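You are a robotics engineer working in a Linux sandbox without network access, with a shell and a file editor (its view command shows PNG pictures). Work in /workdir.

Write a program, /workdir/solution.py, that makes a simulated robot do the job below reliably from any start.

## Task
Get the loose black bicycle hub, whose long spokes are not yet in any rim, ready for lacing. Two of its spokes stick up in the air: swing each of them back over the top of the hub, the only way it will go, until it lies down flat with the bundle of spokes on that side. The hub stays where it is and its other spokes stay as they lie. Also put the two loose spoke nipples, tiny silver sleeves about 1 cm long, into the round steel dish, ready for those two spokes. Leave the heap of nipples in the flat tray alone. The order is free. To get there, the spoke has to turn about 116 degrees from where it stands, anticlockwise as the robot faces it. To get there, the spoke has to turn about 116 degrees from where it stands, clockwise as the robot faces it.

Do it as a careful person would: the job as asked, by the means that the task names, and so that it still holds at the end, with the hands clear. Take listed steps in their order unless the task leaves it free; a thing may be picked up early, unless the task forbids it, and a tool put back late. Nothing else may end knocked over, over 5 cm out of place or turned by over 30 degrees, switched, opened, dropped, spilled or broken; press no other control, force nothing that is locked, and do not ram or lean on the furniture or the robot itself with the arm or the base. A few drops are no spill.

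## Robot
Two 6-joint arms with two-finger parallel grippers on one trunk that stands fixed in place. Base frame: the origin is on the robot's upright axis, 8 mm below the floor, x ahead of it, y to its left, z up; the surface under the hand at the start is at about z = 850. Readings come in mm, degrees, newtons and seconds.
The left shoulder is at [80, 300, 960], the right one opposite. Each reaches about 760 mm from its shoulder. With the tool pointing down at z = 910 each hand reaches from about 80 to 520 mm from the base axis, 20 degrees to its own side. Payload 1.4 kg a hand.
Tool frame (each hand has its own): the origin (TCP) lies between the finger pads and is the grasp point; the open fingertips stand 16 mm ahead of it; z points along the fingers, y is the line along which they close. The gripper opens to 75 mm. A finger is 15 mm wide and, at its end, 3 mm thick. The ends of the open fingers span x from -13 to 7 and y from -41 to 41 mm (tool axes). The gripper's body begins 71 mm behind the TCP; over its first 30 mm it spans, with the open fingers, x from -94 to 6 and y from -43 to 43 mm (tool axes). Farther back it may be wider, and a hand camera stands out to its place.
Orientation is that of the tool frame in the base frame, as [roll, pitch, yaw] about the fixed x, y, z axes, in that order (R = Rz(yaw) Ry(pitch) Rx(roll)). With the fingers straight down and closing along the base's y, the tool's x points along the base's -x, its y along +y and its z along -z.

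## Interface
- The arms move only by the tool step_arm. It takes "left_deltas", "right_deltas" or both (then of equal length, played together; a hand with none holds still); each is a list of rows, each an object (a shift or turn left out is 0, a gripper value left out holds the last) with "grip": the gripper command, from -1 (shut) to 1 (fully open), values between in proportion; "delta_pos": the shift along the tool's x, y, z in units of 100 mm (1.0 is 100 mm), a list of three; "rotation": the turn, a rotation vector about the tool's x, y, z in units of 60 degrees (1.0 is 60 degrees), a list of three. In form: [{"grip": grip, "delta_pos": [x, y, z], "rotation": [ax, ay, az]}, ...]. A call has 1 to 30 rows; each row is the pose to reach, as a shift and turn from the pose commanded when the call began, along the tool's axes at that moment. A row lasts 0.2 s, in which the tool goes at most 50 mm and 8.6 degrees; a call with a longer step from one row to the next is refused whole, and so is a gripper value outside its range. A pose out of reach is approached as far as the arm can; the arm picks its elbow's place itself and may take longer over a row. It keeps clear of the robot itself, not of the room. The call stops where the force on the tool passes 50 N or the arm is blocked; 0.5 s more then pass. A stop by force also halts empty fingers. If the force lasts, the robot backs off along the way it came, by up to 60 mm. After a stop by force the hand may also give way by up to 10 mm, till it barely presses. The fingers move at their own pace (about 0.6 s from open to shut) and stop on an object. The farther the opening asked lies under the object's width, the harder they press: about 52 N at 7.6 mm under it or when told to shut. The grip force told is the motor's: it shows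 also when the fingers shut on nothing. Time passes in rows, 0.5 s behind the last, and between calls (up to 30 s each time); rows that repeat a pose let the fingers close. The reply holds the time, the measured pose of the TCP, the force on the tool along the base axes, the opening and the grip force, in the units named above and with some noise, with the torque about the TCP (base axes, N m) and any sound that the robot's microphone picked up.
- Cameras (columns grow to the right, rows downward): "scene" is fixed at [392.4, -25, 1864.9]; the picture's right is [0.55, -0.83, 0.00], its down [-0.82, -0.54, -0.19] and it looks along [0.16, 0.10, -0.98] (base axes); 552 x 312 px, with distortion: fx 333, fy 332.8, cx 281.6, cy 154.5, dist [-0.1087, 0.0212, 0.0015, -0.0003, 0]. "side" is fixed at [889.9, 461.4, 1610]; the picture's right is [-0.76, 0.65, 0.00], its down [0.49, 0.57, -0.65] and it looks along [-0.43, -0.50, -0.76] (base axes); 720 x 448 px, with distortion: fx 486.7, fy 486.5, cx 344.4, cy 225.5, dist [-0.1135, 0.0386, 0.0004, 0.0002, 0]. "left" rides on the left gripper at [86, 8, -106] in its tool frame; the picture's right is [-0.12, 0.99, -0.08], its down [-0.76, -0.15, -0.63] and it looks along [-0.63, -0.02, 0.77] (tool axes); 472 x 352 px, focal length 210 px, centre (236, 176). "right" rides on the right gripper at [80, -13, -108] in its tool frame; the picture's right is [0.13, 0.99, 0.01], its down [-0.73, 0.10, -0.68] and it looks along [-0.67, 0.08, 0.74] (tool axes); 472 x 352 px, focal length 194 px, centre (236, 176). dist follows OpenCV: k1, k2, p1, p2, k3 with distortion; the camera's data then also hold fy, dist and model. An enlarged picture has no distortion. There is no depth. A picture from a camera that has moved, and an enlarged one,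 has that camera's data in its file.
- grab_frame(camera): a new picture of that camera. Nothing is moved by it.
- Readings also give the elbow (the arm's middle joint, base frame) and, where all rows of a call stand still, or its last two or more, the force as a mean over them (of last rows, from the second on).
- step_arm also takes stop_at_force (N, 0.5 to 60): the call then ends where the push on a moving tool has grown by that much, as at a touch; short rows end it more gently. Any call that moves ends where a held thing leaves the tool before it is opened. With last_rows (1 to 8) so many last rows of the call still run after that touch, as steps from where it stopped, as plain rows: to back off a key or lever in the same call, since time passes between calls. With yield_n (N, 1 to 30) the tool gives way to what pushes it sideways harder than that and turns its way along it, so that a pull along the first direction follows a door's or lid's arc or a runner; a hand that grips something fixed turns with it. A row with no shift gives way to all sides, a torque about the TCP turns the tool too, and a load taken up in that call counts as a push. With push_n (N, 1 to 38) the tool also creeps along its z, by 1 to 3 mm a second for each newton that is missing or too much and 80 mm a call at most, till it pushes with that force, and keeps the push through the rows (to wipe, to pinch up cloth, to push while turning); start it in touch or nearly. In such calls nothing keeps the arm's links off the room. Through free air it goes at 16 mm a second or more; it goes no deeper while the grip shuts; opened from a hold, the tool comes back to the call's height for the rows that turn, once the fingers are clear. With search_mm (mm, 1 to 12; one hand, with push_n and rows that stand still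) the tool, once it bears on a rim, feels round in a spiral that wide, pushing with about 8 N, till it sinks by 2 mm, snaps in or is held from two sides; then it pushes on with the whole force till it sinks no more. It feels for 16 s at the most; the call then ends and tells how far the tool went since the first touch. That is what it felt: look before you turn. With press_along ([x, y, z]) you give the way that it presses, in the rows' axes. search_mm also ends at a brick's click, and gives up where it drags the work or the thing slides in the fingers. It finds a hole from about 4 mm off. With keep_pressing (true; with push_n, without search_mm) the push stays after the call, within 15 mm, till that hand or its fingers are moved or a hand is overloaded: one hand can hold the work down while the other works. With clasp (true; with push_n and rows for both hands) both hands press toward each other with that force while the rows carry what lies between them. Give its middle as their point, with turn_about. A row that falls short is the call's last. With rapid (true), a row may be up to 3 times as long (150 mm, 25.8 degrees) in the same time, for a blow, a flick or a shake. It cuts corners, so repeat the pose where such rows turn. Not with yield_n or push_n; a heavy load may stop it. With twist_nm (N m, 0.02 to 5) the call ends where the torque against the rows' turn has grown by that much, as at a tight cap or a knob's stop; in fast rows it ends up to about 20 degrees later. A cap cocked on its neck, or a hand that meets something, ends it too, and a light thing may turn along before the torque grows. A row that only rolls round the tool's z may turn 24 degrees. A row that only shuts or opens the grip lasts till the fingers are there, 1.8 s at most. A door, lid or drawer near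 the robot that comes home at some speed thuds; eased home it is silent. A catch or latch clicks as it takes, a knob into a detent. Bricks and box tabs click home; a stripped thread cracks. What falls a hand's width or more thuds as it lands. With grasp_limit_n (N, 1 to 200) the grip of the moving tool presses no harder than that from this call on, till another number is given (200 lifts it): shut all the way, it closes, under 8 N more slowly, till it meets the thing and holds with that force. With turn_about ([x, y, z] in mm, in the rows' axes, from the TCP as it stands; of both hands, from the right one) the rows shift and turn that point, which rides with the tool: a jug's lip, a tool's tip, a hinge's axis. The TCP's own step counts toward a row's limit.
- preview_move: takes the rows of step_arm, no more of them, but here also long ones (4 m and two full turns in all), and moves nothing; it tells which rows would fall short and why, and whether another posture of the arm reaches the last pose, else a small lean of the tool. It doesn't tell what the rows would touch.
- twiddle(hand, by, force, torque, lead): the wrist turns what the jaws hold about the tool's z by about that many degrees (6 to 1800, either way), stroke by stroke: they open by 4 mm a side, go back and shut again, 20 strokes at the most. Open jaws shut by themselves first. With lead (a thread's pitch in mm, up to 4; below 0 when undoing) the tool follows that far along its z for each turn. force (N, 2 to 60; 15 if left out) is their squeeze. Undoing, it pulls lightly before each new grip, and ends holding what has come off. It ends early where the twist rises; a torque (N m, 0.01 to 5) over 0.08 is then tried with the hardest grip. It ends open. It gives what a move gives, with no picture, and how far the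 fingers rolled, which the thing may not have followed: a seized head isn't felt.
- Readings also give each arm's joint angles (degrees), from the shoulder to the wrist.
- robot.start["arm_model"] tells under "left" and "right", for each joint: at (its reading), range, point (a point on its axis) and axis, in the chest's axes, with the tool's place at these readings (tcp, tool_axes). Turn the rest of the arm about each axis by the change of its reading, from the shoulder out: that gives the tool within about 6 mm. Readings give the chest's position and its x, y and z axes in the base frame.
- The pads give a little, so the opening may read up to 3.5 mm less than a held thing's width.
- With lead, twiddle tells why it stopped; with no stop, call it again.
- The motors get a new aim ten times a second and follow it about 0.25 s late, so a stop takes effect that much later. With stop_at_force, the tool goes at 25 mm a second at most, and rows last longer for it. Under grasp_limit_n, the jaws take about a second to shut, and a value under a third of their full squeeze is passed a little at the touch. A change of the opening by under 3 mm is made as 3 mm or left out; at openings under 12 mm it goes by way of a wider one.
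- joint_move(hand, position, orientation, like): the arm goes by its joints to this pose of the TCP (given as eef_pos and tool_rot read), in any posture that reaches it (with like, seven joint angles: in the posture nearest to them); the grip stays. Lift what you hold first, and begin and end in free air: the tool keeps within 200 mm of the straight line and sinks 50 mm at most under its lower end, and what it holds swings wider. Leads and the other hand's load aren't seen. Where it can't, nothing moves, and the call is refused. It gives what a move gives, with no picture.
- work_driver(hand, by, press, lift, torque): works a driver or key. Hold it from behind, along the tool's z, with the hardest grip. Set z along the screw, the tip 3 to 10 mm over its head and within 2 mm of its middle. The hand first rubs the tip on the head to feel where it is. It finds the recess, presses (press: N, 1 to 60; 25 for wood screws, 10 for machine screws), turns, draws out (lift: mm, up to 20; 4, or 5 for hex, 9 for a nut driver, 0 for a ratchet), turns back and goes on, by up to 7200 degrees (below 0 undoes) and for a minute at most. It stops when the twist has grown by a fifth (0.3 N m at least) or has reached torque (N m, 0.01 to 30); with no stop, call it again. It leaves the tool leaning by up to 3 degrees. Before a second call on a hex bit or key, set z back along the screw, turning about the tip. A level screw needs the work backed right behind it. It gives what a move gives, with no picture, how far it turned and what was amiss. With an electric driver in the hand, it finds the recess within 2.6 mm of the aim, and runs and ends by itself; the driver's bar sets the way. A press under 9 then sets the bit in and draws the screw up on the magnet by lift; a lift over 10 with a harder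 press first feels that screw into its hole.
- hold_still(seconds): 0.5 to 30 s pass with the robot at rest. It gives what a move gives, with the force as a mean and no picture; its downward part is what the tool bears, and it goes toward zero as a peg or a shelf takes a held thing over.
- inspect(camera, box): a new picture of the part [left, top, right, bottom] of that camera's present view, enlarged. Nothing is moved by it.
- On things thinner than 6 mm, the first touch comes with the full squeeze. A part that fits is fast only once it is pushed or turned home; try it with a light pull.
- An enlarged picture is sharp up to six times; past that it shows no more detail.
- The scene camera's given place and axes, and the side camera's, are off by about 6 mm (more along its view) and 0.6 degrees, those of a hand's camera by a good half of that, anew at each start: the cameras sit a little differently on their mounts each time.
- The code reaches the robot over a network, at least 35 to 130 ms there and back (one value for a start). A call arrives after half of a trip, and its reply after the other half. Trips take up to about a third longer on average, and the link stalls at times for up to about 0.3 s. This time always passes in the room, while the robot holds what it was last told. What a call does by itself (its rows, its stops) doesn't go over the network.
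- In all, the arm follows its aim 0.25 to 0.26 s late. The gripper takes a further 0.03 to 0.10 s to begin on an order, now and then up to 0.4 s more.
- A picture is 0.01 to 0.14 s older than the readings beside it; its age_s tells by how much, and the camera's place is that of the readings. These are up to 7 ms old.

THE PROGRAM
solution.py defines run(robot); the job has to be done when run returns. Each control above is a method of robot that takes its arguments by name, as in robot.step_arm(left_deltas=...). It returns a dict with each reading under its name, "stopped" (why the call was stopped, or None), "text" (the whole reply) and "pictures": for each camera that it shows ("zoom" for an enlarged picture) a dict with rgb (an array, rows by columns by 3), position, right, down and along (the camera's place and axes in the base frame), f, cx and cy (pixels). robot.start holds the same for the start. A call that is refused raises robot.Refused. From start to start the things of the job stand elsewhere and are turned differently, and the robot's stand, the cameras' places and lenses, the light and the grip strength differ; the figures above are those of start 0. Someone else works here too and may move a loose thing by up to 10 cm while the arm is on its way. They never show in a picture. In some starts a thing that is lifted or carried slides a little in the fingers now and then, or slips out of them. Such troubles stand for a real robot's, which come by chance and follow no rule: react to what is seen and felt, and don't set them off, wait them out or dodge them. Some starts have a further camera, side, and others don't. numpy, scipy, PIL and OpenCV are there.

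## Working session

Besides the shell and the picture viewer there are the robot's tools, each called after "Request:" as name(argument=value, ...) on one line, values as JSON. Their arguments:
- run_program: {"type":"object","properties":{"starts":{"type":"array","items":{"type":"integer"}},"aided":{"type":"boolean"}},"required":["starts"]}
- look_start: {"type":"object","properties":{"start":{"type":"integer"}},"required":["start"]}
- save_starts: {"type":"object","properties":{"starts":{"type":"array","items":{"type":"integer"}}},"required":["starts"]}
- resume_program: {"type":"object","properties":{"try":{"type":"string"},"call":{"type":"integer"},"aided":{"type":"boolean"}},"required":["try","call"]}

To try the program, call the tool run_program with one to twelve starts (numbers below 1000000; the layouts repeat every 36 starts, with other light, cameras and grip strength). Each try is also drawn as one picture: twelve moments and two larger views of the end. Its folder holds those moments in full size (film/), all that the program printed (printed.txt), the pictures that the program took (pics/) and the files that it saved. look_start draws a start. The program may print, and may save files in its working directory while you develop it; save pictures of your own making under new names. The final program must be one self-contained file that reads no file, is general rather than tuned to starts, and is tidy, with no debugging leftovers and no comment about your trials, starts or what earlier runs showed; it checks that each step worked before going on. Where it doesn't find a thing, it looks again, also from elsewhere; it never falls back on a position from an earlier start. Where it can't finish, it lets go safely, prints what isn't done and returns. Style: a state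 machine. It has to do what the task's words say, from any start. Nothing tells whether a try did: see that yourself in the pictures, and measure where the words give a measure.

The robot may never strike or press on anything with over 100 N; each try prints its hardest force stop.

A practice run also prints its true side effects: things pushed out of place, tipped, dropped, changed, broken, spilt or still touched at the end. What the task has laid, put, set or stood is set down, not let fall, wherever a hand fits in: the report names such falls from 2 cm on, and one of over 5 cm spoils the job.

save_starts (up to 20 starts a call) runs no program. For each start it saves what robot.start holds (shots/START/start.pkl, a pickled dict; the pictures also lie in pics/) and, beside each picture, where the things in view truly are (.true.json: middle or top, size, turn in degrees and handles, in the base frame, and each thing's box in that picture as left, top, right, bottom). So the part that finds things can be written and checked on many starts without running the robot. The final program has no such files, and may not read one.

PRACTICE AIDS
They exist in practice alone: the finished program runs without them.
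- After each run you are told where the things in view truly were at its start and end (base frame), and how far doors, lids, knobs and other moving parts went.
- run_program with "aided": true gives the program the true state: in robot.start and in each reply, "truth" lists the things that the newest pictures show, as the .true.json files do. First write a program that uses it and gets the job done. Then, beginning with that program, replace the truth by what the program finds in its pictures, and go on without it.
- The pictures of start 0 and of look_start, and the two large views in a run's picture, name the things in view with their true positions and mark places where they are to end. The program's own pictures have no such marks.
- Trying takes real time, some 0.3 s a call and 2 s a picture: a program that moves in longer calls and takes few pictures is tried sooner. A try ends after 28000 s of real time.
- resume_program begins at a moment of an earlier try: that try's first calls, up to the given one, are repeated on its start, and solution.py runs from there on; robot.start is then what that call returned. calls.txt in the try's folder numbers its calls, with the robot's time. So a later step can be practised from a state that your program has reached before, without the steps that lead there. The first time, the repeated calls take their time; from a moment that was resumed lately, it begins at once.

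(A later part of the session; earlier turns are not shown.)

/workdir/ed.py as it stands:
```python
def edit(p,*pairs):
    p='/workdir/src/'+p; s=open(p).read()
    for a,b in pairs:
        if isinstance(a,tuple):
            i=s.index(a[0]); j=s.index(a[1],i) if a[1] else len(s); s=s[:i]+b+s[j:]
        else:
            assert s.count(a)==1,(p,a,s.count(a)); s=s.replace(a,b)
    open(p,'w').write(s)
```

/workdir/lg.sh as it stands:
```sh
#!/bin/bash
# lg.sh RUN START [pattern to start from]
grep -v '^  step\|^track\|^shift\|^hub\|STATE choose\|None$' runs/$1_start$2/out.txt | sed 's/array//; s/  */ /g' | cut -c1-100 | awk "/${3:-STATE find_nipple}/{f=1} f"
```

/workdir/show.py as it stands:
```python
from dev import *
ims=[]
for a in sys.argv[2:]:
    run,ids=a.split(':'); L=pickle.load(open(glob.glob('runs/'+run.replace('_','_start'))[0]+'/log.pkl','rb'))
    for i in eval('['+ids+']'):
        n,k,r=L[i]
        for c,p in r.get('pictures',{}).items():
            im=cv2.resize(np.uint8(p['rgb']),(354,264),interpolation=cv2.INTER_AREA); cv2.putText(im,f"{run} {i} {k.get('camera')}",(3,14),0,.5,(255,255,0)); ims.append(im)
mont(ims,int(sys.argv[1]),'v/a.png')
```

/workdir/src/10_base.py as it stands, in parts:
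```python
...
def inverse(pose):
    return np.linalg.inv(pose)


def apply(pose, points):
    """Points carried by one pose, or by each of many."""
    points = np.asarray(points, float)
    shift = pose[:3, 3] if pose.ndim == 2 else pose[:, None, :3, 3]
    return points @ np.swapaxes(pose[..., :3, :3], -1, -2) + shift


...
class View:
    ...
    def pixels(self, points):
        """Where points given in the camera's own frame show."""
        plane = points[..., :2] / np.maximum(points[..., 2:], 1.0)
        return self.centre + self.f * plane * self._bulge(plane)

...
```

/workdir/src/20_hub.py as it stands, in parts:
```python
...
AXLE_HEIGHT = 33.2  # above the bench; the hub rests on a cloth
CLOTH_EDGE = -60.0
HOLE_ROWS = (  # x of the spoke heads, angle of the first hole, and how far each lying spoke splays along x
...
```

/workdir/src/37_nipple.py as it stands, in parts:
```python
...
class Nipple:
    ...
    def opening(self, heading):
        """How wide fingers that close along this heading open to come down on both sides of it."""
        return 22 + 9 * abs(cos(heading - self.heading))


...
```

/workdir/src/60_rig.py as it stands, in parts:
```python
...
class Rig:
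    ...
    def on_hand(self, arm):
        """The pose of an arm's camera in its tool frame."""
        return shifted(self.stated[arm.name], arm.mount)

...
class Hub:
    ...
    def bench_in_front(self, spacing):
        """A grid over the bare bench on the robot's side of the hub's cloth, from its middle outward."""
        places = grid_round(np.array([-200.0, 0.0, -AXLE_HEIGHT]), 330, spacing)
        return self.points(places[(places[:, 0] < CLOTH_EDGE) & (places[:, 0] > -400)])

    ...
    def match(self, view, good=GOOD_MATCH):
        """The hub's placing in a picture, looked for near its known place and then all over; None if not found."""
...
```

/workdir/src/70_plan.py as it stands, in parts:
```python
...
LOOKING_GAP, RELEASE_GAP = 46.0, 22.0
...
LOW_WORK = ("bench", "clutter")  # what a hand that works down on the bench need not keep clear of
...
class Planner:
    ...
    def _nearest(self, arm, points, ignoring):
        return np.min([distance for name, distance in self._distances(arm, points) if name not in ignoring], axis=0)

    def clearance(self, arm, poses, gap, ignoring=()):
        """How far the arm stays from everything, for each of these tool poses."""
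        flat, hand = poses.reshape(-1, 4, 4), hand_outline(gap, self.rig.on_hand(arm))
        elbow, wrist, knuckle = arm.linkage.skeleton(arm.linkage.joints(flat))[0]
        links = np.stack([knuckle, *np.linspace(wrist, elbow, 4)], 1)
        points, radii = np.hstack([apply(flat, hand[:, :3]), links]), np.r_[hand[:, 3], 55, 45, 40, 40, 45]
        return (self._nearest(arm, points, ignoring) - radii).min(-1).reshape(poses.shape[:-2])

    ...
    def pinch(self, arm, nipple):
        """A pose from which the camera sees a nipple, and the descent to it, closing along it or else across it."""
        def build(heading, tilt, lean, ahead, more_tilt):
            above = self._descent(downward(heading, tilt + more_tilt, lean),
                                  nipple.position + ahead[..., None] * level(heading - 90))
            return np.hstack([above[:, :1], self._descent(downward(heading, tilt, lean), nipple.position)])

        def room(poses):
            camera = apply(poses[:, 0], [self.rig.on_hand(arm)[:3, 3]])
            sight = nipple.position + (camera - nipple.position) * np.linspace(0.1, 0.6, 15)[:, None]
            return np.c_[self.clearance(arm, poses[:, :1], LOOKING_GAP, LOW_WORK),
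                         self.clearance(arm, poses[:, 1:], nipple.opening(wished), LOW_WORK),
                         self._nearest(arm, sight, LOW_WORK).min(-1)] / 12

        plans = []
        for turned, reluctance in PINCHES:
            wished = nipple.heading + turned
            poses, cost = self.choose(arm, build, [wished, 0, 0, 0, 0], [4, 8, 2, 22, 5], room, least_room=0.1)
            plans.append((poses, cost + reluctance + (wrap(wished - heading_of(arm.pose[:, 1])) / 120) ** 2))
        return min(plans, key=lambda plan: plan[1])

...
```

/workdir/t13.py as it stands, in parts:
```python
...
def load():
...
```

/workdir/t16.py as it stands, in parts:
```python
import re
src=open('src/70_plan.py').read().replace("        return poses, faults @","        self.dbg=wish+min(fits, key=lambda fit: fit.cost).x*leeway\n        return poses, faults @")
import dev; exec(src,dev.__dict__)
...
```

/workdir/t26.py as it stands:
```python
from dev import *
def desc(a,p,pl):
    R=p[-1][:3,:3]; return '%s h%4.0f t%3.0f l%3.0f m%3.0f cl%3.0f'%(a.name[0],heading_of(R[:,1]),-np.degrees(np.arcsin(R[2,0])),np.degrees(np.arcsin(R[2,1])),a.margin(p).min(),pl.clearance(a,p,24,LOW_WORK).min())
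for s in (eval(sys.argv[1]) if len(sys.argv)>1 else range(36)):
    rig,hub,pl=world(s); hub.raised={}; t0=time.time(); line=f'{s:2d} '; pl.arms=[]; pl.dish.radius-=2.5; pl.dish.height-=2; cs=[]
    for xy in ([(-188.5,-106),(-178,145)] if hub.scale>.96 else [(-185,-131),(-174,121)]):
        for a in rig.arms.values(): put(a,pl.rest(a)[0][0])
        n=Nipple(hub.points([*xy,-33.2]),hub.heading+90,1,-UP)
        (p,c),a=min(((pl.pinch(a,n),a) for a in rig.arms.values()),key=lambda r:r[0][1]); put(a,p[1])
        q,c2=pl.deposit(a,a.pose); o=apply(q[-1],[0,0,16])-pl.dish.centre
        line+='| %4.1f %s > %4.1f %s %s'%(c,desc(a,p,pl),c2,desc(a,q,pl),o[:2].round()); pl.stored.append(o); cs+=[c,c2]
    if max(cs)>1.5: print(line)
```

Request:
run_program(starts=[65,34,27,5,11,20], aided=true)

```text
start 65: the program ran to its end; ended at 427 s after 603 calls; force stops 0; side effects: none; picture: runs/014_start65/film.png
truly, at the start (base frame, mm): spoke middle [614.0, -99.0, 992.0], turned to -131.8 degrees (shut -132.0, open 132.0); spoke middle [571.0, -14.0, 985.0], turned to 131.8 degrees (shut -132.0, open 132.0); spoke nipple middle [391.0, -160.0, 836.0], turned -95.0 degrees; steel parts dish middle [320.0, 107.0, 855.0], turned 177.0 degrees; spoke nipple middle [422.0, 94.0, 836.0], turned -95.0 degrees; spoke middle [507.0, -212.0, 860.0], turned to -60.9 degrees (shut -132.0, open 132.0); spoke middle [517.0, -225.0, 853.0], turned to -17.8 degrees (shut -132.0, open 132.0); spoke middle [497.0, -192.0, 863.0], turned to -102.4 degrees (shut -132.0, open 132.0); spoke middle [528.0, -226.0, 847.0], turned to 26.2 degrees (shut -132.0, open 132.0); spoke middle [542.0, -215.0, 842.0], turned to 68.7 degrees (shut -132.0, open 132.0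); spoke middle [551.0, -223.0, 844.0], turned to 47.8 degrees (shut -132.0, open 132.0); spoke middle [558.0, -228.0, 859.0], turned to -38.3 degrees (shut -132.0, open 132.0); spoke middle [563.0, -214.0, 865.0], turned to -80.5 degrees (shut -132.0, open 132.0); spoke middle [599.0, -228.0, 861.0], turned to -49.0 degrees (shut -132.0, open 132.0); spoke middle [601.0, -235.0, 853.0], turned to -5.9 degrees (shut -132.0, open 132.0); spoke middle [597.0, -213.0, 865.0], turned to -90.7 degrees (shut -132.0, open 132.0)
truly, at the end (base frame, mm): spoke middle [633.0, 95.0, 850.0], turned to -15.8 degrees (shut -132.0, open 132.0); spoke middle [552.0, -231.0, 852.0], turned to 4.9 degrees (shut -132.0, open 132.0); spoke nipple middle [333.0, 85.0, 850.0], turned -92.0 degrees; steel parts dish middle [320.0, 107.0, 855.0], turned 177.0 degrees; spoke nipple middle [335.0, 120.0, 850.0], turned -76.0 degrees; spoke middle [507.0, -212.0, 861.0], turned to -61.0 degrees (shut -132.0, open 132.0); spoke middle [517.0, -225.0, 854.0], turned to -17.8 degrees (shut -132.0, open 132.0); spoke middle [498.0, -192.0, 864.0], turned to -102.5 degrees (shut -132.0, open 132.0); reflector bag middle [542.0, -589.0, 867.0], turned -95.0 degrees; spoke middle [528.0, -226.0, 847.0], turned to 26.1 degrees (shut -132.0, open 132.0); spoke middle [558.0, -228.0, 860.0], turned to -38.4 degrees (shut -132.0, open 132.0); spoke middle [542.0, -215.0, 842.0], turned to 68.6 degrees (shut -132.0, open 132.0); spoke middle [551.0, -223.0, 845.0], turned to 47.7 degrees (shut -132.0, open 132.0); spoke middle [563.0, -214.0, 865.0], turned to -80.6 degrees (shut -132.0, open 132.0); spoke middle [599.0, -228.0, 861.0], turned to -49.1 degrees (shut -132.0, open 132.0); spoke middle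 [601.0, -235.0, 854.0], turned to -6.0 degrees (shut -132.0, open 132.0)
truly, parts that move: spoke turns from -132 (shut) to 132 (open) degrees: -131.8 at the start, -131.8 to -131.8 on the way, -131.8 at the end; spoke turns from -132 (shut) to 132 (open) degrees: 131.8 at the start, 4.9 to 131.8 on the way, 4.9 at the end; spoke turns from -132 (shut) to 132 (open) degrees: -60.9 at the start, -60.9 to -60.9 on the way, -60.9 at the end; spoke turns from -132 (shut) to 132 (open) degrees: -17.8 at the start, -17.8 to -17.8 on the way, -17.8 at the end; spoke turns from -132 (shut) to 132 (open) degrees: -102.4 at the start, -102.4 to -102.4 on the way, -102.4 at the end; spoke turns from -132 (shut) to 132 (open) degrees: 26.2 at the start, 26.1 to 26.2 on the way, 26.1 at the end; spoke turns from -132 (shut) to 132 (open) degrees: 68.7 at the start, 68.7 to 68.7 on the way, 68.7 at the end; spoke turns from -132 (shut) to 132 (open) degrees: 47.8 at the start, 47.8 to 47.8 on the way, 47.8 at the end
Both spokes lie flat and both nipples are in the dish.

start 34: the program ran to its end; ended at 266 s after 176 calls; force stops 0; side effects: none; picture: runs/014_start34/film.png
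truly, at the start (base frame, mm): spoke middle [617.0, 58.0, 981.0], turned to -131.8 degrees (shut -132.0, open 132.0); spoke middle [563.0, 136.0, 974.0], turned to 131.8 degrees (shut -132.0, open 132.0); steel parts dish middle [381.0, 73.0, 846.0], turned 95.0 degrees; spoke nipple middle [399.0, 220.0, 826.0], turned -86.0 degrees; spoke middle [483.0, 219.0, 850.0], turned to 61.5 degrees (shut -132.0, open 132.0); spoke middle [498.0, 237.0, 843.0], turned to 17.8 degrees (shut -132.0, open 132.0); spoke middle [520.0, 242.0, 835.0], turned to -25.9 degrees (shut -132.0, open 132.0); spoke middle [541.0, 233.0, 832.0], turned to -68.9 degrees (shut -132.0, open 132.0); spoke middle [556.0, 249.0, 841.0], turned to -5.2 degrees (shut -132.0, open 132.0); spoke middle [559.0, 246.0, 849.0], turned to 38.1 degrees (shut -132.0, open 132.0); spoke middle [554.0, 241.0, 834.0], turned to -48.1 degrees (shut -132.0, open 132.0); spoke middle [552.0, 226.0, 831.0], turned to -89.2 degrees (shut -132.0, open 132.0); spoke middle [563.0, 232.0, 854.0], turned to 80.3 degrees (shut -132.0, open 132.0); spoke middle [596.0, 239.0, 854.0], turned to 69.9 degrees (shut -132.0, open 132.0); spoke middle [599.0, 251.0, 847.0], turned to 27.3 degrees (shut -132.0, open 132.0); spoke middle [607.0, 242.0, 833.0], turned to -58.5 degrees (shut -132.0, open 132.0)
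truly, at the end (base frame, mm): spoke middle [608.0, 252.0, 840.0], turned to -15.8 degrees (shut -132.0, open 132.0); spoke middle [579.0, -80.0, 842.0], turned to 4.9 degrees (shut -132.0, open 132.0); spoke nipple middle [387.0, 55.0, 841.0], turned -58.0 degrees; steel parts dish middle [381.0, 73.0, 846.0], turned 95.0 degrees; spoke nipple middle [382.0, 94.0, 841.0], turned -87.0 degrees; rear axle nut middle [332.0, -578.0, 829.0], turned -112.0 degrees; spoke middle [483.0, 219.0, 851.0], turned to 61.7 degrees (shut -132.0, open 132.0); spoke middle [498.0, 236.0, 844.0], turned to 18.0 degrees (shut -132.0, open 132.0); spoke middle [520.0, 242.0, 836.0], turned to -25.6 degrees (shut -132.0, open 132.0); front axle nut middle [405.0, -675.0, 829.0], turned -58.0 degrees; spoke middle [556.0, 249.0, 842.0], turned to -5.0 degrees (shut -132.0, open 132.0); spoke middle [559.0, 246.0, 850.0], turned to 38.3 degrees (shut -132.0, open 132.0); spoke middle [541.0, 233.0, 832.0], turned to -68.7 degrees (shut -132.0, open 132.0); reflector bag middle [621.0, -434.0, 857.0], turned -86.0 degrees; spoke key middle [496.0, -641.0, 829.0], turned -76.0 degrees; spoke middle [554.0, 241.0, 834.0], turned to -47.8 degrees (shut -132.0, open 132.0)
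truly, parts that move: spoke turns from -132 (shut) to 132 (open) degrees: -131.8 at the start, -131.8 to -131.8 on the way, -131.8 at the end; spoke turns from -132 (shut) to 132 (open) degrees: 131.8 at the start, 131.8 to 131.8 on the way, 131.8 at the end; spoke turns from -132 (shut) to 132 (open) degrees: 61.5 at the start, 61.5 to 61.5 on the way, 61.5 at the end; spoke turns from -132 (shut) to 132 (open) degrees: 17.8 at the start, 17.8 to 18 on the way, 18 at the end; spoke turns from -132 (shut) to 132 (open) degrees: -25.9 at the start, -25.9 to -25.6 on the way, -25.6 at the end; spoke turns from -132 (shut) to 132 (open) degrees: -68.9 at the start, -68.9 to -68.9 on the way, -68.9 at the end; spoke turns from -132 (shut) to 132 (open) degrees: -5.2 at the start, -5.2 to -5.2 on the way, -5.2 at the end; spoke turns from -132 (shut) to 132 (open) degrees: 38.1 at the start, 38.1 to 38.1 on the way, 38.1 at the end
Both spokes lie flat and both nipples are in the dish.

start 27: the program ran to its end; ended at 254 s after 162 calls; force stops 0; side effects: none; picture: runs/014_start27/film.png
truly, at the start (base frame, mm): spoke middle [581.0, -57.0, 876.0], turned to -131.8 degrees (shut -132.0, open 132.0); spoke middle [543.0, 19.0, 870.0], turned to 131.8 degrees (shut -132.0, open 132.0); steel parts dish middle [368.0, -33.0, 757.0], turned 170.0 degrees; spoke middle [479.0, -139.0, 762.0], turned to -102.4 degrees (shut -132.0, open 132.0); spoke middle [487.0, -157.0, 759.0], turned to -60.9 degrees (shut -132.0, open 132.0); spoke middle [496.0, -168.0, 753.0], turned to -17.8 degrees (shut -132.0, open 132.0); spoke middle [506.0, -169.0, 746.0], turned to 25.6 degrees (shut -132.0, open 132.0); spoke middle [537.0, -158.0,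 763.0], turned to -80.5 degrees (shut -132.0, open 132.0); spoke middle [533.0, -170.0, 759.0], turned to -38.4 degrees (shut -132.0, open 132.0); spoke middle [518.0, -160.0, 743.0], turned to 68.6 degrees (shut -132.0, open 132.0); spoke middle [526.0, -167.0, 745.0], turned to 47.8 degrees (shut -132.0, open 132.0); spoke middle [484.0, 103.0, 759.0], turned to 61.4 degrees (shut -132.0, open 132.0); spoke middle [567.0, -157.0, 764.0], turned to -90.8 degrees (shut -132.0, open 132.0); spoke middle [568.0, -170.0, 760.0], turned to -49.1 degrees (shut -132.0, open 132.0); spoke middle [499.0, 116.0, 753.0], turned to 17.7 degrees (shut -132.0, open 132.0); spoke middle [571.0, -177.0, 753.0], turned to -5.9 degrees (shut -132.0, open 132.0)
truly, at the end (base frame, mm): spoke middle [597.0, 116.0, 750.0], turned to -15.8 degrees (shut -132.0, open 132.0); spoke middle [527.0, -174.0, 752.0], turned to 4.8 degrees (shut -132.0, open 132.0); spoke nipple middle [373.0, -58.0, 752.0], turned -73.0 degrees; steel parts dish middle [368.0, -33.0, 757.0], turned 170.0 degrees; spoke nipple middle [379.0, -15.0, 752.0], turned -97.0 degrees; reflector bag middle [522.0, -513.0, 765.0], turned -94.0 degrees; spoke nipple middle [430.0, 645.0, 742.0], turned 57.0 degrees; nipple tray middle [439.0, 664.0, 743.0], turned -94.0 degrees; spoke key middle [384.0, -680.0, 755.0], turned -84.0 degrees; rear axle nut middle [277.0, -696.0, 740.0], turned -81.0 degrees; spoke middle [487.0, -157.0, 760.0], turned to -61.0 degrees (shut -132.0, open 132.0); spoke middle [496.0, -168.0, 754.0], turned to -17.9 degrees (shut -132.0, open 132.0); spoke middle [479.0, -139.0, 762.0], turned to -102.5 degrees (shut -132.0, open 132.0); front axle nut middle [314.0, -711.0, 740.0], turned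 -49.0 degrees; spoke middle [506.0, -169.0, 746.0], turned to 25.5 degrees (shut -132.0, open 132.0); spoke middle [533.0, -170.0, 759.0], turned to -38.5 degrees (shut -132.0, open 132.0)
truly, parts that move: spoke turns from -132 (shut) to 132 (open) degrees: -131.8 at the start, -131.8 to -15.8 on the way, -15.8 at the end; spoke turns from -132 (shut) to 132 (open) degrees: 131.8 at the start, 131.8 to 131.8 on the way, 131.8 at the end; spoke turns from -132 (shut) to 132 (open) degrees: -102.4 at the start, -102.4 to -102.4 on the way, -102.4 at the end; spoke turns from -132 (shut) to 132 (open) degrees: -60.9 at the start, -60.9 to -60.9 on the way, -60.9 at the end; spoke turns from -132 (shut) to 132 (open) degrees: -17.8 at the start, -17.9 to -17.8 on the way, -17.9 at the end; spoke turns from -132 (shut) to 132 (open) degrees: 25.6 at the start, 25.6 to 25.6 on the way, 25.6 at the end; spoke turns from -132 (shut) to 132 (open) degrees: -80.5 at the start, -80.5 to -80.5 on the way, -80.5 at the end; spoke turns from -132 (shut) to 132 (open) degrees: -38.4 at the start, -38.5 to -38.4 on the way, -38.5 at the end
Both spokes lie flat and both nipples are in the dish.

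start 5: the program ran to its end; ended at 281 s after 181 calls; force stops 0; side effects: none; picture: runs/014_start5/film.png
truly, at the start (base frame, mm): spoke middle [682.0, 7.0, 999.0], turned to -131.8 degrees (shut -132.0, open 132.0); spoke middle [639.0, 93.0, 992.0], turned to 131.8 degrees (shut -132.0, open 132.0); steel parts dish middle [379.0, 153.0, 864.0], turned -108.0 degrees; spoke middle [571.0, 187.0, 867.0], turned to 61.5 degrees (shut -132.0, open 132.0); spoke middle [589.0, 203.0, 860.0], turned to 17.8 degrees (shut -132.0, open 132.0); spoke middle [611.0, 205.0, 852.0], turned to -25.8 degrees (shut -132.0, open 132.0); spoke middle [631.0, 193.0, 848.0], turned to -68.9 degrees (shut -132.0, open 132.0); spoke middle [587.0, -120.0, 860.0], turned to -17.7 degrees (shut -132.0, open 132.0); spoke middle [577.0, -107.0, 867.0], turned to -60.9 degrees (shut -132.0, open 132.0); spoke middle [649.0, 207.0, 858.0], turned to -5.2 degrees (shut -132.0, open 132.0); spoke middle [645.0, 200.0, 851.0], turned to -48.1 degrees (shut -132.0, open 132.0); spoke middle [598.0, -120.0, 853.0], turned to 26.2 degrees (shut -132.0, open 132.0); spoke middle [651.0, 203.0, 866.0], turned to 38.1 degrees (shut -132.0, open 132.0); spoke middle [641.0, 184.0, 848.0], turned to -89.2 degrees (shut -132.0, open 132.0); spoke middle [567.0, -87.0, 870.0], turned to -102.4 degrees (shut -132.0, open 132.0); reflector bag middle [616.0, -486.0, 873.0], turned -94.0 degrees
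truly, at the end (base frame, mm): spoke middle [701.0, 203.0, 856.0], turned to -15.8 degrees (shut -132.0, open 132.0); spoke middle [628.0, -126.0, 858.0], turned to 4.9 degrees (shut -132.0, open 132.0); spoke nipple middle [388.0, 128.0, 858.0], turned -76.0 degrees; steel parts dish middle [379.0, 153.0, 864.0], turned -108.0 degrees; spoke nipple middle [397.0, 163.0, 858.0], turned -99.0 degrees; reflector bag middle [616.0, -486.0, 873.0], turned -94.0 degrees; front axle nut middle [330.0, -693.0, 845.0], turned -94.0 degrees; rear axle nut middle [357.0, -702.0, 845.0], turned -44.0 degrees; spoke key middle [461.0, -675.0, 845.0], turned -84.0 degrees; spoke middle [571.0, 187.0, 867.0], turned to 61.7 degrees (shut -132.0, open 132.0); spoke middle [589.0, 203.0, 860.0], turned to 18.1 degrees (shut -132.0, open 132.0); spoke middle [611.0, 205.0, 852.0], turned to -25.6 degrees (shut -132.0, open 132.0); spoke middle [631.0, 193.0, 849.0], turned to -68.7 degrees (shut -132.0, open 132.0); spoke middle [649.0, 207.0, 858.0], turned to -4.9 degrees (shut -132.0, open 132.0); spoke middle [577.0, -107.0, 867.0], turned to -61.0 degrees (shut -132.0, open 132.0); spoke middle [587.0, -120.0, 860.0], turned to -17.8 degrees (shut -132.0, open 132.0)
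truly, parts that move: spoke turns from -132 (shut) to 132 (open) degrees: -131.8 at the start, -131.8 to -131.8 on the way, -131.8 at the end; spoke turns from -132 (shut) to 132 (open) degrees: 131.8 at the start, 131.8 to 131.8 on the way, 131.8 at the end; spoke turns from -132 (shut) to 132 (open) degrees: 61.5 at the start, 61.5 to 61.7 on the way, 61.7 at the end; spoke turns from -132 (shut) to 132 (open) degrees: 17.8 at the start, 17.8 to 17.8 on the way, 17.8 at the end; spoke turns from -132 (shut) to 132 (open) degrees: -25.8 at the start, -25.8 to -25.8 on the way, -25.8 at the end; spoke turns from -132 (shut) to 132 (open) degrees: -68.9 at the start, -68.9 to -68.9 on the way, -68.9 at the end; spoke turns from -132 (shut) to 132 (open) degrees: -17.7 at the start, -17.7 to -17.7 on the way, -17.7 at the end; spoke turns from -132 (shut) to 132 (open) degrees: -60.9 at the start, -60.9 to -60.9 on the way, -60.9 at the end
Both spokes lie flat and both nipples are in the dish.

start 11: the program ran to its end; ended at 292 s after 177 calls; force stops 0; side effects: none; picture: runs/014_start11/film.png
truly, at the start (base frame, mm): spoke middle [712.0, -32.0, 1006.0], turned to -131.8 degrees (shut -132.0, open 132.0); spoke middle [664.0, 51.0, 999.0], turned to 131.8 degrees (shut -132.0, open 132.0); spoke nipple middle [493.0, -107.0, 849.0], turned -91.0 degrees; steel parts dish middle [463.0, 38.0, 868.0], turned 75.0 degrees; spoke middle [592.0, 142.0, 873.0], turned to 61.5 degrees (shut -132.0, open 132.0); spoke middle [608.0, 159.0, 866.0], turned to 17.8 degrees (shut -132.0, open 132.0); spoke middle [612.0, -152.0, 873.0], turned to -60.9 degrees (shut -132.0, open 132.0); spoke middle [623.0, -164.0, 866.0], turned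 to -17.7 degrees (shut -132.0, open 132.0); spoke middle [601.0, -132.0, 876.0], turned to -102.4 degrees (shut -132.0, open 132.0); spoke middle [634.0, -164.0, 859.0], turned to 26.2 degrees (shut -132.0, open 132.0); spoke middle [630.0, 162.0, 858.0], turned to -25.9 degrees (shut -132.0, open 132.0); spoke middle [648.0, -153.0, 855.0], turned to 68.7 degrees (shut -132.0, open 132.0); spoke middle [657.0, -160.0, 857.0], turned to 47.8 degrees (shut -132.0, open 132.0); spoke middle [651.0, 152.0, 855.0], turned to -68.9 degrees (shut -132.0, open 132.0); spoke middle [665.0, -164.0, 872.0], turned to -38.3 degrees (shut -132.0, open 132.0); spoke middle [668.0, 166.0, 864.0], turned to -5.2 degrees (shut -132.0, open 132.0)
truly, at the end (base frame, mm): spoke middle [726.0, 164.0, 862.0], turned to -15.8 degrees (shut -132.0, open 132.0); spoke middle [659.0, -168.0, 864.0], turned to 4.9 degrees (shut -132.0, open 132.0); spoke nipple middle [465.0, 13.0, 864.0], turned -83.0 degrees; steel parts dish middle [463.0, 38.0, 868.0], turned 75.0 degrees; spoke nipple middle [469.0, 61.0, 864.0], turned -101.0 degrees; rear axle nut middle [419.0, -672.0, 851.0], turned -70.0 degrees; reflector bag middle [672.0, -528.0, 880.0], turned -91.0 degrees; spoke middle [612.0, -152.0, 874.0], turned to -61.0 degrees (shut -132.0, open 132.0); spoke middle [623.0, -164.0, 866.0], turned to -17.8 degrees (shut -132.0, open 132.0); spoke middle [601.0, -132.0, 876.0], turned to -102.5 degrees (shut -132.0, open 132.0); spoke key middle [526.0, -726.0, 851.0], turned 99.0 degrees; spoke middle [592.0, 142.0, 874.0], turned to 61.7 degrees (shut -132.0, open 132.0); spoke middle [634.0, -164.0, 860.0], turned to 26.1 degrees (shut -132.0, open 132.0); spoke middle [608.0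, 159.0, 866.0], turned to 18.1 degrees (shut -132.0, open 132.0); front axle nut middle [435.0, -780.0, 851.0], turned -120.0 degrees; spoke middle [648.0, -153.0, 855.0], turned to 68.6 degrees (shut -132.0, open 132.0)
truly, parts that move: spoke turns from -132 (shut) to 132 (open) degrees: -131.8 at the start, -131.8 to -131.8 on the way, -131.8 at the end; spoke turns from -132 (shut) to 132 (open) degrees: 131.8 at the start, 131.8 to 131.8 on the way, 131.8 at the end; spoke turns from -132 (shut) to 132 (open) degrees: 61.5 at the start, 61.5 to 61.5 on the way, 61.5 at the end; spoke turns from -132 (shut) to 132 (open) degrees: 17.8 at the start, 17.8 to 17.8 on the way, 17.8 at the end; spoke turns from -132 (shut) to 132 (open) degrees: -60.9 at the start, -60.9 to -60.9 on the way, -60.9 at the end; spoke turns from -132 (shut) to 132 (open) degrees: -17.7 at the start, -17.7 to -17.7 on the way, -17.7 at the end; spoke turns from -132 (shut) to 132 (open) degrees: -102.4 at the start, -102.4 to -102.4 on the way, -102.4 at the end; spoke turns from -132 (shut) to 132 (open) degrees: 26.2 at the start, 26.2 to 26.2 on the way, 26.2 at the end
Both spokes lie flat and both nipples are in the dish.

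start 20: the program ran to its end; ended at 291 s after 196 calls; force stops 0; side effects: none; picture: runs/014_start20/film.png
truly, at the start (base frame, mm): spoke middle [631.0, -86.0, 882.0], turned to -131.8 degrees (shut -132.0, open 132.0); spoke middle [595.0, -9.0, 875.0], turned to 131.8 degrees (shut -132.0, open 132.0); steel parts dish middle [409.0, -54.0, 759.0], turned -8.0 degrees; spoke middle [526.0, -166.0, 767.0], turned to -102.4 degrees (shut -132.0, open 132.0); spoke middle [534.0, -184.0, 764.0], turned to -60.9 degrees (shut -132.0, open 132.0); spoke middle [537.0, 76.0, 764.0], turned to 61.4 degrees (shut -132.0, open 132.0); spoke middle [542.0, -196.0, 758.0], turned to -17.8 degrees (shut -132.0, open 132.0); spoke middle [553.0, 89.0, 758.0], turned to 17.7 degrees (shut -132.0, open 132.0); spoke middle [552.0, -197.0, 751.0], turned to 25.6 degrees (shut -132.0, open 132.0); spoke middle [584.0, -187.0, 768.0], turned to -80.5 degrees (shut -132.0, open 132.0); spoke middle [565.0, -188.0, 748.0], turned to 68.6 degrees (shut -132.0, open 132.0); spoke middle [579.0, -199.0, 763.0], turned to -38.4 degrees (shut -132.0, open 132.0); spoke middle [573.0, -195.0, 750.0], turned to 47.8 degrees (shut -132.0, open 132.0); spoke middle [573.0, 91.0, 751.0], turned to -25.9 degrees (shut -132.0, open 132.0); spoke middle [590.0, 80.0, 748.0], turned to -68.9 degrees (shut -132.0, open 132.0); spoke middle [614.0, -186.0, 768.0], turned to -90.8 degrees (shut -132.0, open 132.0)
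truly, at the end (base frame, mm): spoke middle [648.0, 87.0, 755.0], turned to -15.8 degrees (shut -132.0, open 132.0); spoke middle [576.0, -202.0, 756.0], turned to 4.8 degrees (shut -132.0, open 132.0); spoke nipple middle [408.0, -74.0, 755.0], turned -91.0 degrees; steel parts dish middle [409.0, -54.0, 759.0], turned -8.0 degrees; spoke nipple middle [412.0, -40.0, 755.0], turned -96.0 degrees; reflector bag middle [560.0, -543.0, 770.0], turned -96.0 degrees; rear axle nut middle [319.0, -685.0, 745.0], turned -150.0 degrees; front axle nut middle [260.0, -716.0, 745.0], turned -143.0 degrees; spoke key middle [417.0, -706.0, 745.0], turned -86.0 degrees; spoke middle [534.0, -184.0, 765.0], turned to -61.0 degrees (shut -132.0, open 132.0); spoke middle [542.0, -196.0, 758.0], turned to -17.9 degrees (shut -132.0, open 132.0); spoke middle [526.0, -166.0, 767.0], turned to -102.5 degrees (shut -132.0, open 132.0); spoke middle [552.0, -197.0, 751.0], turned to 25.5 degrees (shut -132.0, open 132.0); spoke middle [579.0, -199.0, 764.0], turned to -38.5 degrees (shut -132.0, open 132.0); spoke middle [573.0, -195.0, 750.0], turned to 47.7 degrees (shut -132.0, open 132.0); spoke middle [565.0, -188.0, 748.0], turned to 68.5 degrees (shut -132.0, open 132.0)
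truly, parts that move: spoke turns from -132 (shut) to 132 (open) degrees: -131.8 at the start, -131.8 to -131.8 on the way, -131.8 at the end; spoke turns from -132 (shut) to 132 (open) degrees: 131.8 at the start, 131.8 to 131.8 on the way, 131.8 at the end; spoke turns from -132 (shut) to 132 (open) degrees: -102.4 at the start, -102.4 to -102.4 on the way, -102.4 at the end; spoke turns from -132 (shut) to 132 (open) degrees: -60.9 at the start, -60.9 to -60.9 on the way, -60.9 at the end; spoke turns from -132 (shut) to 132 (open) degrees: 61.4 at the start, 61.4 to 61.4 on the way, 61.4 at the end; spoke turns from -132 (shut) to 132 (open) degrees: -17.8 at the start, -17.8 to -17.8 on the way, -17.8 at the end; spoke turns from -132 (shut) to 132 (open) degrees: 17.7 at the start, 17.7 to 17.7 on the way, 17.7 at the end; spoke turns from -132 (shut) to 132 (open) degrees: 25.6 at the start, 25.6 to 25.6 on the way, 25.6 at the end
Both spokes lie flat and both nipples are in the dish.
```

```bash
cd /workdir; cp -r src src_run014; ./lg.sh 014 65 'STATE set_nipple_down' | grep -v '^go' | head -42; grep -h '^touch' runs/014_*/out.txt | sed 's/  */ /g'
```

```text
STATE set_nipple_down 183 call 119
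floor 3.1
gap 12.5 16.7
patch right [329.9 80.7 852.1] [14.7 12.1] 0.117 0.21
STATE find_nipple 197 call 131
patch scene [425.2 95.1 834.6] [15.7 7. ] 0.083 0.94
STATE approach_nipple 197 call 144
dish left 0.16 [319.9 106.1 0.9 79.1 42.5]
dish left 0.16 [ 499.3 -129.3 -0. 77.5 46. ]
dish scene 0.30 [325. 104.7 -0.8 78.8 42.5]
patch left [421.4 93.8 834.6] [16.3 8. ] 0.103 0.89
dish left 0.07 [438.4 71.5 -0.1 78.9 42.4]
dish left 0.13 [ 500.5 -120.5 0. 76.7 44.7]
dish scene 0.36 [326. 105.4 0.9 79. 42.4]
STATE find_nipple 224 call 157
patch scene [425.2 94.9 834.6] [16. 7.1] 0.081 0.93
patch scene [425.2 94.9 834.6] [15.8 7.1] 0.085 0.94
patch side [425.1 91.7 834.6] [10.1 7.7] 0.114 0.54
patch side [424.8 91.6 834.6] [10.4 8.1] 0.118 0.59
patch right [208.4 -90.6 834.6] [10. 9.4] 0.104 0.44
STATE approach_nipple 252 call 261
dish right 0.06 [282.1 207.8 -0.8 78.9 42.4]
dish right 0.16 [ 491. -144. -0. 71.5 42.8]
dish scene 0.40 [323.6 106.2 -1.7 78.5 42.2]
STATE find_nipple 258 call 266
patch scene [425.3 94.9 834.6] [16.1 6.8] 0.087 0.90
patch side [424.9 91.6 834.6] [10.5 8.3] 0.119 0.58
patch side [425.1 91.7 834.6] [10.5 8.2] 0.099 0.59
patch scene [425.2 95. 834.6] [15.3 7.1] 0.081 0.97
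patch scene [425.3 95.1 834.6] [16.2 6.9] 0.084 0.89
patch side [425. 91.6 834.6] [10.4 8.2] 0.119 0.57
patch side [425. 91.7 834.6] [10.6 8.2] 0.101 0.60
patch right [210.5 -90.3 834.6] [10.1 9.4] 0.101 0.45
patch right [210.7 -90.3 834.6] [10.2 9.3] 0.098 0.47
patch right [ 212. -214.8 834.6] [10.7 7.3] 0.065 0.63
STATE approach_nipple 290 call 377
dish right 0.06 [272.8 167.2 0.4 78.5 42.2]
dish right 0.14 [ 411.5 -143.3 -0.1 76.6 42.5]
dish scene 0.50 [324.6 105.4 -0.4 78.7 42.1]
patch right [ 196.6 -220.5 834.6] [16.9 6.5] 0.132 0.78
dish right 0.36 [322.3 111.2 -5. 78.1 41.9]
STATE find_nipple 303 call 385
touch -1.8 True [2.8 1.1] -89 blind [-0.6 0.9]
touch -2.0 True [0.4 0.7] -90 blind [-3.8 0. ]
touch 0.3 True [-0.2 -0.6] -1 blind [ 0.9 -0.6]
touch -2.1 True [ 3.8 -4.5] 8 blind [ 3.1 -1.2]
touch -1.8 True [ 1. -0.5] 14 blind [0. 3.3]
touch 0.8 True [0.3 0.7] 11 blind [1.3 0.8]
touch 2.1 True [ 0. -1.9] 12 blind [0.3 0.4]
touch 2.8 True [ 0.5 -3.4] 84 blind [-0.9 -1.8]
touch -1.0 True [-0.3 -1.6] 10 blind [-0.4 -0.1]
touch 0.6 True [ 1.2 -0.9] 80 blind [-0.7 -0.3]
touch -2.0 True [ 0.6 -0. ] 15 blind [1.4 0.3]
touch 4.6 True [3.8 4.3] 17 blind [5.7 3.7]
touch 3.3 True [-1.6 -1.9] 5 blind [-0. -0.7]
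touch 3.4 True [ 2.2 -1.7] 17 blind [ 1. -1.1]
touch 3.3 True [-0.9 0.1] 18 blind [-2.1 0.7]
touch 0.9 False [ 1. -0.6] 0 blind [ 1. -0.6]
```

```bash
cd /workdir && python3 show.py 4 014_65:151,156,260,265,376,381,384,130
```

```text
(no output)
```

View /workdir/v/a.png

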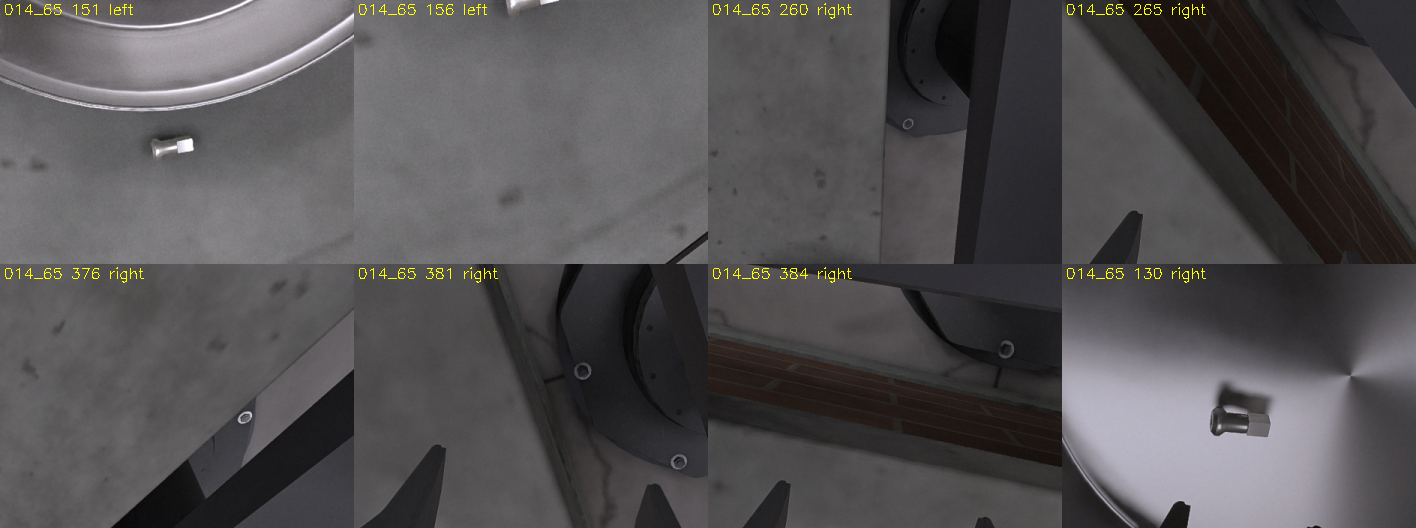

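```bash
cd /workdir && cat > e.py <<'EOF'
from ed import edit
edit('70_plan.py',
(('''            camera = apply(poses[:, 0], [self''','''        plans = []'''),'''            camera = poses[:, 0] @ self.rig.on_hand(arm)
            sight = nipple.position + (camera[:, None, :3, 3] - nipple.position) * np.linspace(0.1, 0.6, 15)[:, None]
            row = self.rig.lenses[arm.name].pixels(apply(inverse(camera), [nipple.position]))[..., 1]
            return np.c_[self.clearance(arm, poses[:, :1], LOOKING_GAP, LOW_WORK) / 12,
                         self.clearance(arm, poses[:, 1:], nipple.opening(wished), LOW_WORK) / 12,
                         self._nearest(arm, sight, LOW_WORK).min(-1) / 10, (row - 15) / 25]

'''))
edit('60_rig.py',('(places[:, 0] > -400)','(places[:, 0] > BENCH_EDGE)'))
edit('20_hub.py',('CLOTH_EDGE = -60.0','CLOTH_EDGE, BENCH_EDGE = -60.0, -355.0'))
EOF
python3 e.py; python3 t26.py '[0,17,29]'; cat > t31.py <<'EOF'
from dev import *
import re
# dish estimates against truth
for run in sorted(glob.glob('runs/'+sys.argv[1]+'_*')):
    L=pickle.load(open(run+'/log.pkl','rb')); D=[t for n,k,r in L for t in r.get('truth',[]) if 'dish' in t['name']]
    c=np.array(D[-1]['centre'][:2]); o=[]
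    for l in open(run+'/out.txt'):
        m=re.match(r'dish (\w+) ([-\d.]+) \[(.*)\]',l)
        if m: v=np.array(m[3].split(),float); o.append('%s%s/%.0f'%(m[1][:2],m[2][1:],np.linalg.norm(v[:2]-c))); last=v if float(m[2])>.29 else last
    print(run[5:],'r %.0f/%.0f h %.0f/%.0f'%(last[3],D[-1]['size'][0]/2-2.5,last[4],D[-1]['size'][2]-2),' '.join(o[:22]))
EOF
python3 t31.py 014
```

```text
 0 | 15.2 r h   3 t-19 l  2 m 13 cl 12 > 19.1 r h  24 t  2 l 11 m 11 cl 15 [  4. -11.]|  3.6 l h  87 t 15 l -0 m 14 cl 32 >  2.3 l h  81 t 11 l -0 m 14 cl 15 [11. 26.]
17 |  0.0 l h 132 t  0 l -0 m 43 cl 22 >  1.6 l h 156 t  1 l  1 m 26 cl 16 [16. -3.]| 18.0 l h  30 t  1 l -4 m 26 cl 11 >  0.6 l h  32 t -4 l -1 m 32 cl 15 [ 2. 22.]
29 |  0.0 r h  85 t  0 l  0 m 21 cl 25 >  1.2 r h  87 t  7 l  2 m 14 cl 20 [  5. -24.]|  5.2 l h  86 t  4 l -1 m 13 cl 17 >  1.5 l h 100 t  1 l  1 m 24 cl 15 [27.  2.]Traceback (most recent call last):
  File "/workdir/t31.py", line 9, in <module>
    if m: v=np.array(m[3].split(),float); o.append('%s%s/%.0f'%(m[1][:2],m[2][1:],np.linalg.norm(v[:2]-c))); last=v if float(m[2])>.29 else last
                                                                                                                                            ^^^^
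NameError: name 'last' is not defined. Did you mean: 'list'?
```

```bash
cd /workdir && sed -i 's/; o=\[\]$/; o=[]; last=None/' t31.py; python3 t31.py 014; grep -h '^spoke' runs/01[034]_*/out.txt | awk '{print $3}' | sort -n | uniq -c | awk '{printf "%s:%s ",$2,$1}'; echo;  grep -h '^track\|^search' runs/01[034]_*/out.txt | awk '{k=$1" "($2=="left"||$2=="right"?"hand":$2)" "substr($3,1,3); c[k]++} END{for(k in c) print k":"c[k]}' | sort | tr '\n' ';'; echo; grep -h '^shift' runs/01[034]_*/out.txt | awk '{print int($2/4)*4}' | sort -n | uniq -c | tr '\n' ' '; grep -h '^mount' runs/01[034]_*/out.txt | awk '{print $NF}' | sort -n | head -3; grep -c '^hub True' runs/01[034]_*/out.txt | grep -v ':0'
```

```text
014_start11 r 82/82 h 42/42 ri.12/117 sc.19/7 si.64/5 sc.14/4 sc.20/319 si.45/4 sc.18/2 sc.21/317 si.41/2 le.22/2 le.47/2 ri.36/2 ri.48/2 ri.62/2
014_start20 r 66/66 h 37/35 ri.13/130 sc.42/3 sc.17/4 sc.19/135 si.18/6 si.22/291 sc.19/7 sc.19/270 si.47/6 ri.60/8 ri.61/6 ri.49/7 le.41/4 le.51/6 le.52/5 ri.45/6
014_start27 r 74/73 h 41/40 ri.15/7 sc.56/6 sc.58/5 sc.53/6 le.46/3 le.40/1 ri.27/1 ri.23/3 ri.43/3 ri.44/1
014_start34 r 76/77 h 44/43 ri.14/116 sc.50/2 sc.24/2 sc.13/113 sc.15/159 si.37/2 le.41/5 le.42/3 ri.18/4 ri.16/4 sc.31/2 ri.19/3 ri.19/4 sc.31/2 ri.31/1 le.58/4
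014_start5 r 72/74 h 47/45 ri.16/228 sc.34/8 sc.14/11 sc.16/222 si.24/4 sc.32/15 le.28/2 le.26/1 le.28/9 le.01/88 le.11/277 sc.34/13 le.05/80 le.11/186 sc.32/14 le.39/3 le.41/3 le.59/2
014_start65 r 78/78 h 42/40 ri.14/457 sc.48/5 sc.05/92 sc.15/280 si.23/3 sc.35/5 ri.11/105 ri.15/132 sc.49/5 ri.11/106 ri.17/129 sc.50/4 ri.48/4 le.16/1 le.16/297 sc.30/6 le.07/124 le.13/290 sc.36/6 ri.06/108 ri.16/304 sc.40/4
0.07:7 0.08:10 0.09:8 0.10:8 0.11:15 0.12:8 0.13:9 0.14:10 0.15:10 0.16:1 0.17:3 0.18:6 0.19:5 0.20:4 0.21:2 0.22:4 0.23:2 0.24:3 0.25:7 0.26:1 0.27:2 0.29:3 0.30:2 0.31:2 0.32:2 0.33:1 0.34:3 0.35:3 0.36:3 0.38:1 0.39:3 0.40:2 0.41:1 0.42:1 0.43:1 0.44:2 0.45:2 0.47:2 0.49:1 0.53:1 0.56:1 0.59:1 0.61:1 0.62:2 0.63:1 0.64:1 0.65:1 0.69:2 0.70:5 0.71:1 0.74:3 0.76:1 0.77:2 0.78:3 0.79:4 0.80:3 0.81:3 0.82:5 0.83:4 0.84:6 0.85:2 0.86:2 0.87:1 
search scene 0.3:1;search scene 0.6:1;search scene 0.7:4;search scene 0.8:16;search scene 0.9:6;track hand 0.5:1;track hand 0.6:14;track hand 0.7:76;track hand 0.8:71;track scene 0.7:3;track scene 0.8:67;track scene 0.9:12;track side 0.8:25;track side 0.9:44;
    241 0      37 4       9 8       2 12       4 16       4 20       1 24       3 28       2 32       3 36       2 40       2 44       1 48       1 52       1 108 0.46
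0.47
0.56
```

```bash
cd /workdir && cat > t32.py <<'EOF'
import glob,re,sys,numpy as np
up=[];down=[]
for f in sorted(glob.glob('runs/'+sys.argv[1]+'_*/out.txt')):
    S=[l.split() for l in open(f) if l.startswith('spoke')]
    for n in('near','far'):
        v=[s for s in S if s[1]==n]
        for i,(a,b) in enumerate(zip(v[::2],v[1::2])):
            (up if float(a[2])>.45 else down).append((float(a[2]),float(b[2]),f[5:-8],n,i,a[3:],b[3:]))
print('standing: lowest', sorted(up)[:4]); print('closest', sorted(up,key=lambda u:u[0]-u[1])[:3]); print('down: highest', sorted(down,key=lambda u:-max(u[:2]))[:6], len(up),len(down))
EOF
python3 t32.py '01[034]'
```

```text
standing: lowest [(0.53, 0.25, '013_start53', 'far', 0, ['-21.7', '-3.2'], ['-6.0', '-23.6']), (0.56, 0.2, '014_start20', 'near', 0, ['-31.9', '2.3'], ['-5.4', '-20.2']), (0.59, 0.25, '013_start53', 'far', 1, ['-21.7', '-3.2'], ['-6.0', '-23.0']), (0.61, 0.29, '013_start65', 'near', 0, ['-31.9', '1.1'], ['-6.0', '-20.2'])]
closest [(0.84, 0.64, '013_start31', 'far', 2, ['-21.7', '-3.2'], ['-4.8', '-35.0']), (0.84, 0.63, '010_start3', 'far', 2, ['-21.7', '-4.4'], ['-3.9', '-26.0']), (0.53, 0.25, '013_start53', 'far', 0, ['-21.7', '-3.2'], ['-6.0', '-23.6'])]
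down: highest [(0.15, 0.31, '014_start65', 'near', 1, ['-31.9', '-28.0'], ['4.8', '18.5']), (0.14, 0.27, '013_start31', 'near', 1, ['-31.9', '-16.9'], ['6.0', '4.7']), (0.19, 0.26, '013_start9', 'near', 1, ['-31.9', '31.7'], ['-0.3', '35.3']), (0.15, 0.25, '013_start65', 'near', 1, ['-31.9', '-28.6'], ['3.3', '25.4']), (0.11, 0.24, '010_start3', 'near', 1, ['-31.9', '21.2'], ['3.3', '-9.4']), (0.12, 0.24, '014_start5', 'near', 1, ['-31.9', '19.1'], ['6.0', '17.0'])] 54 54
```

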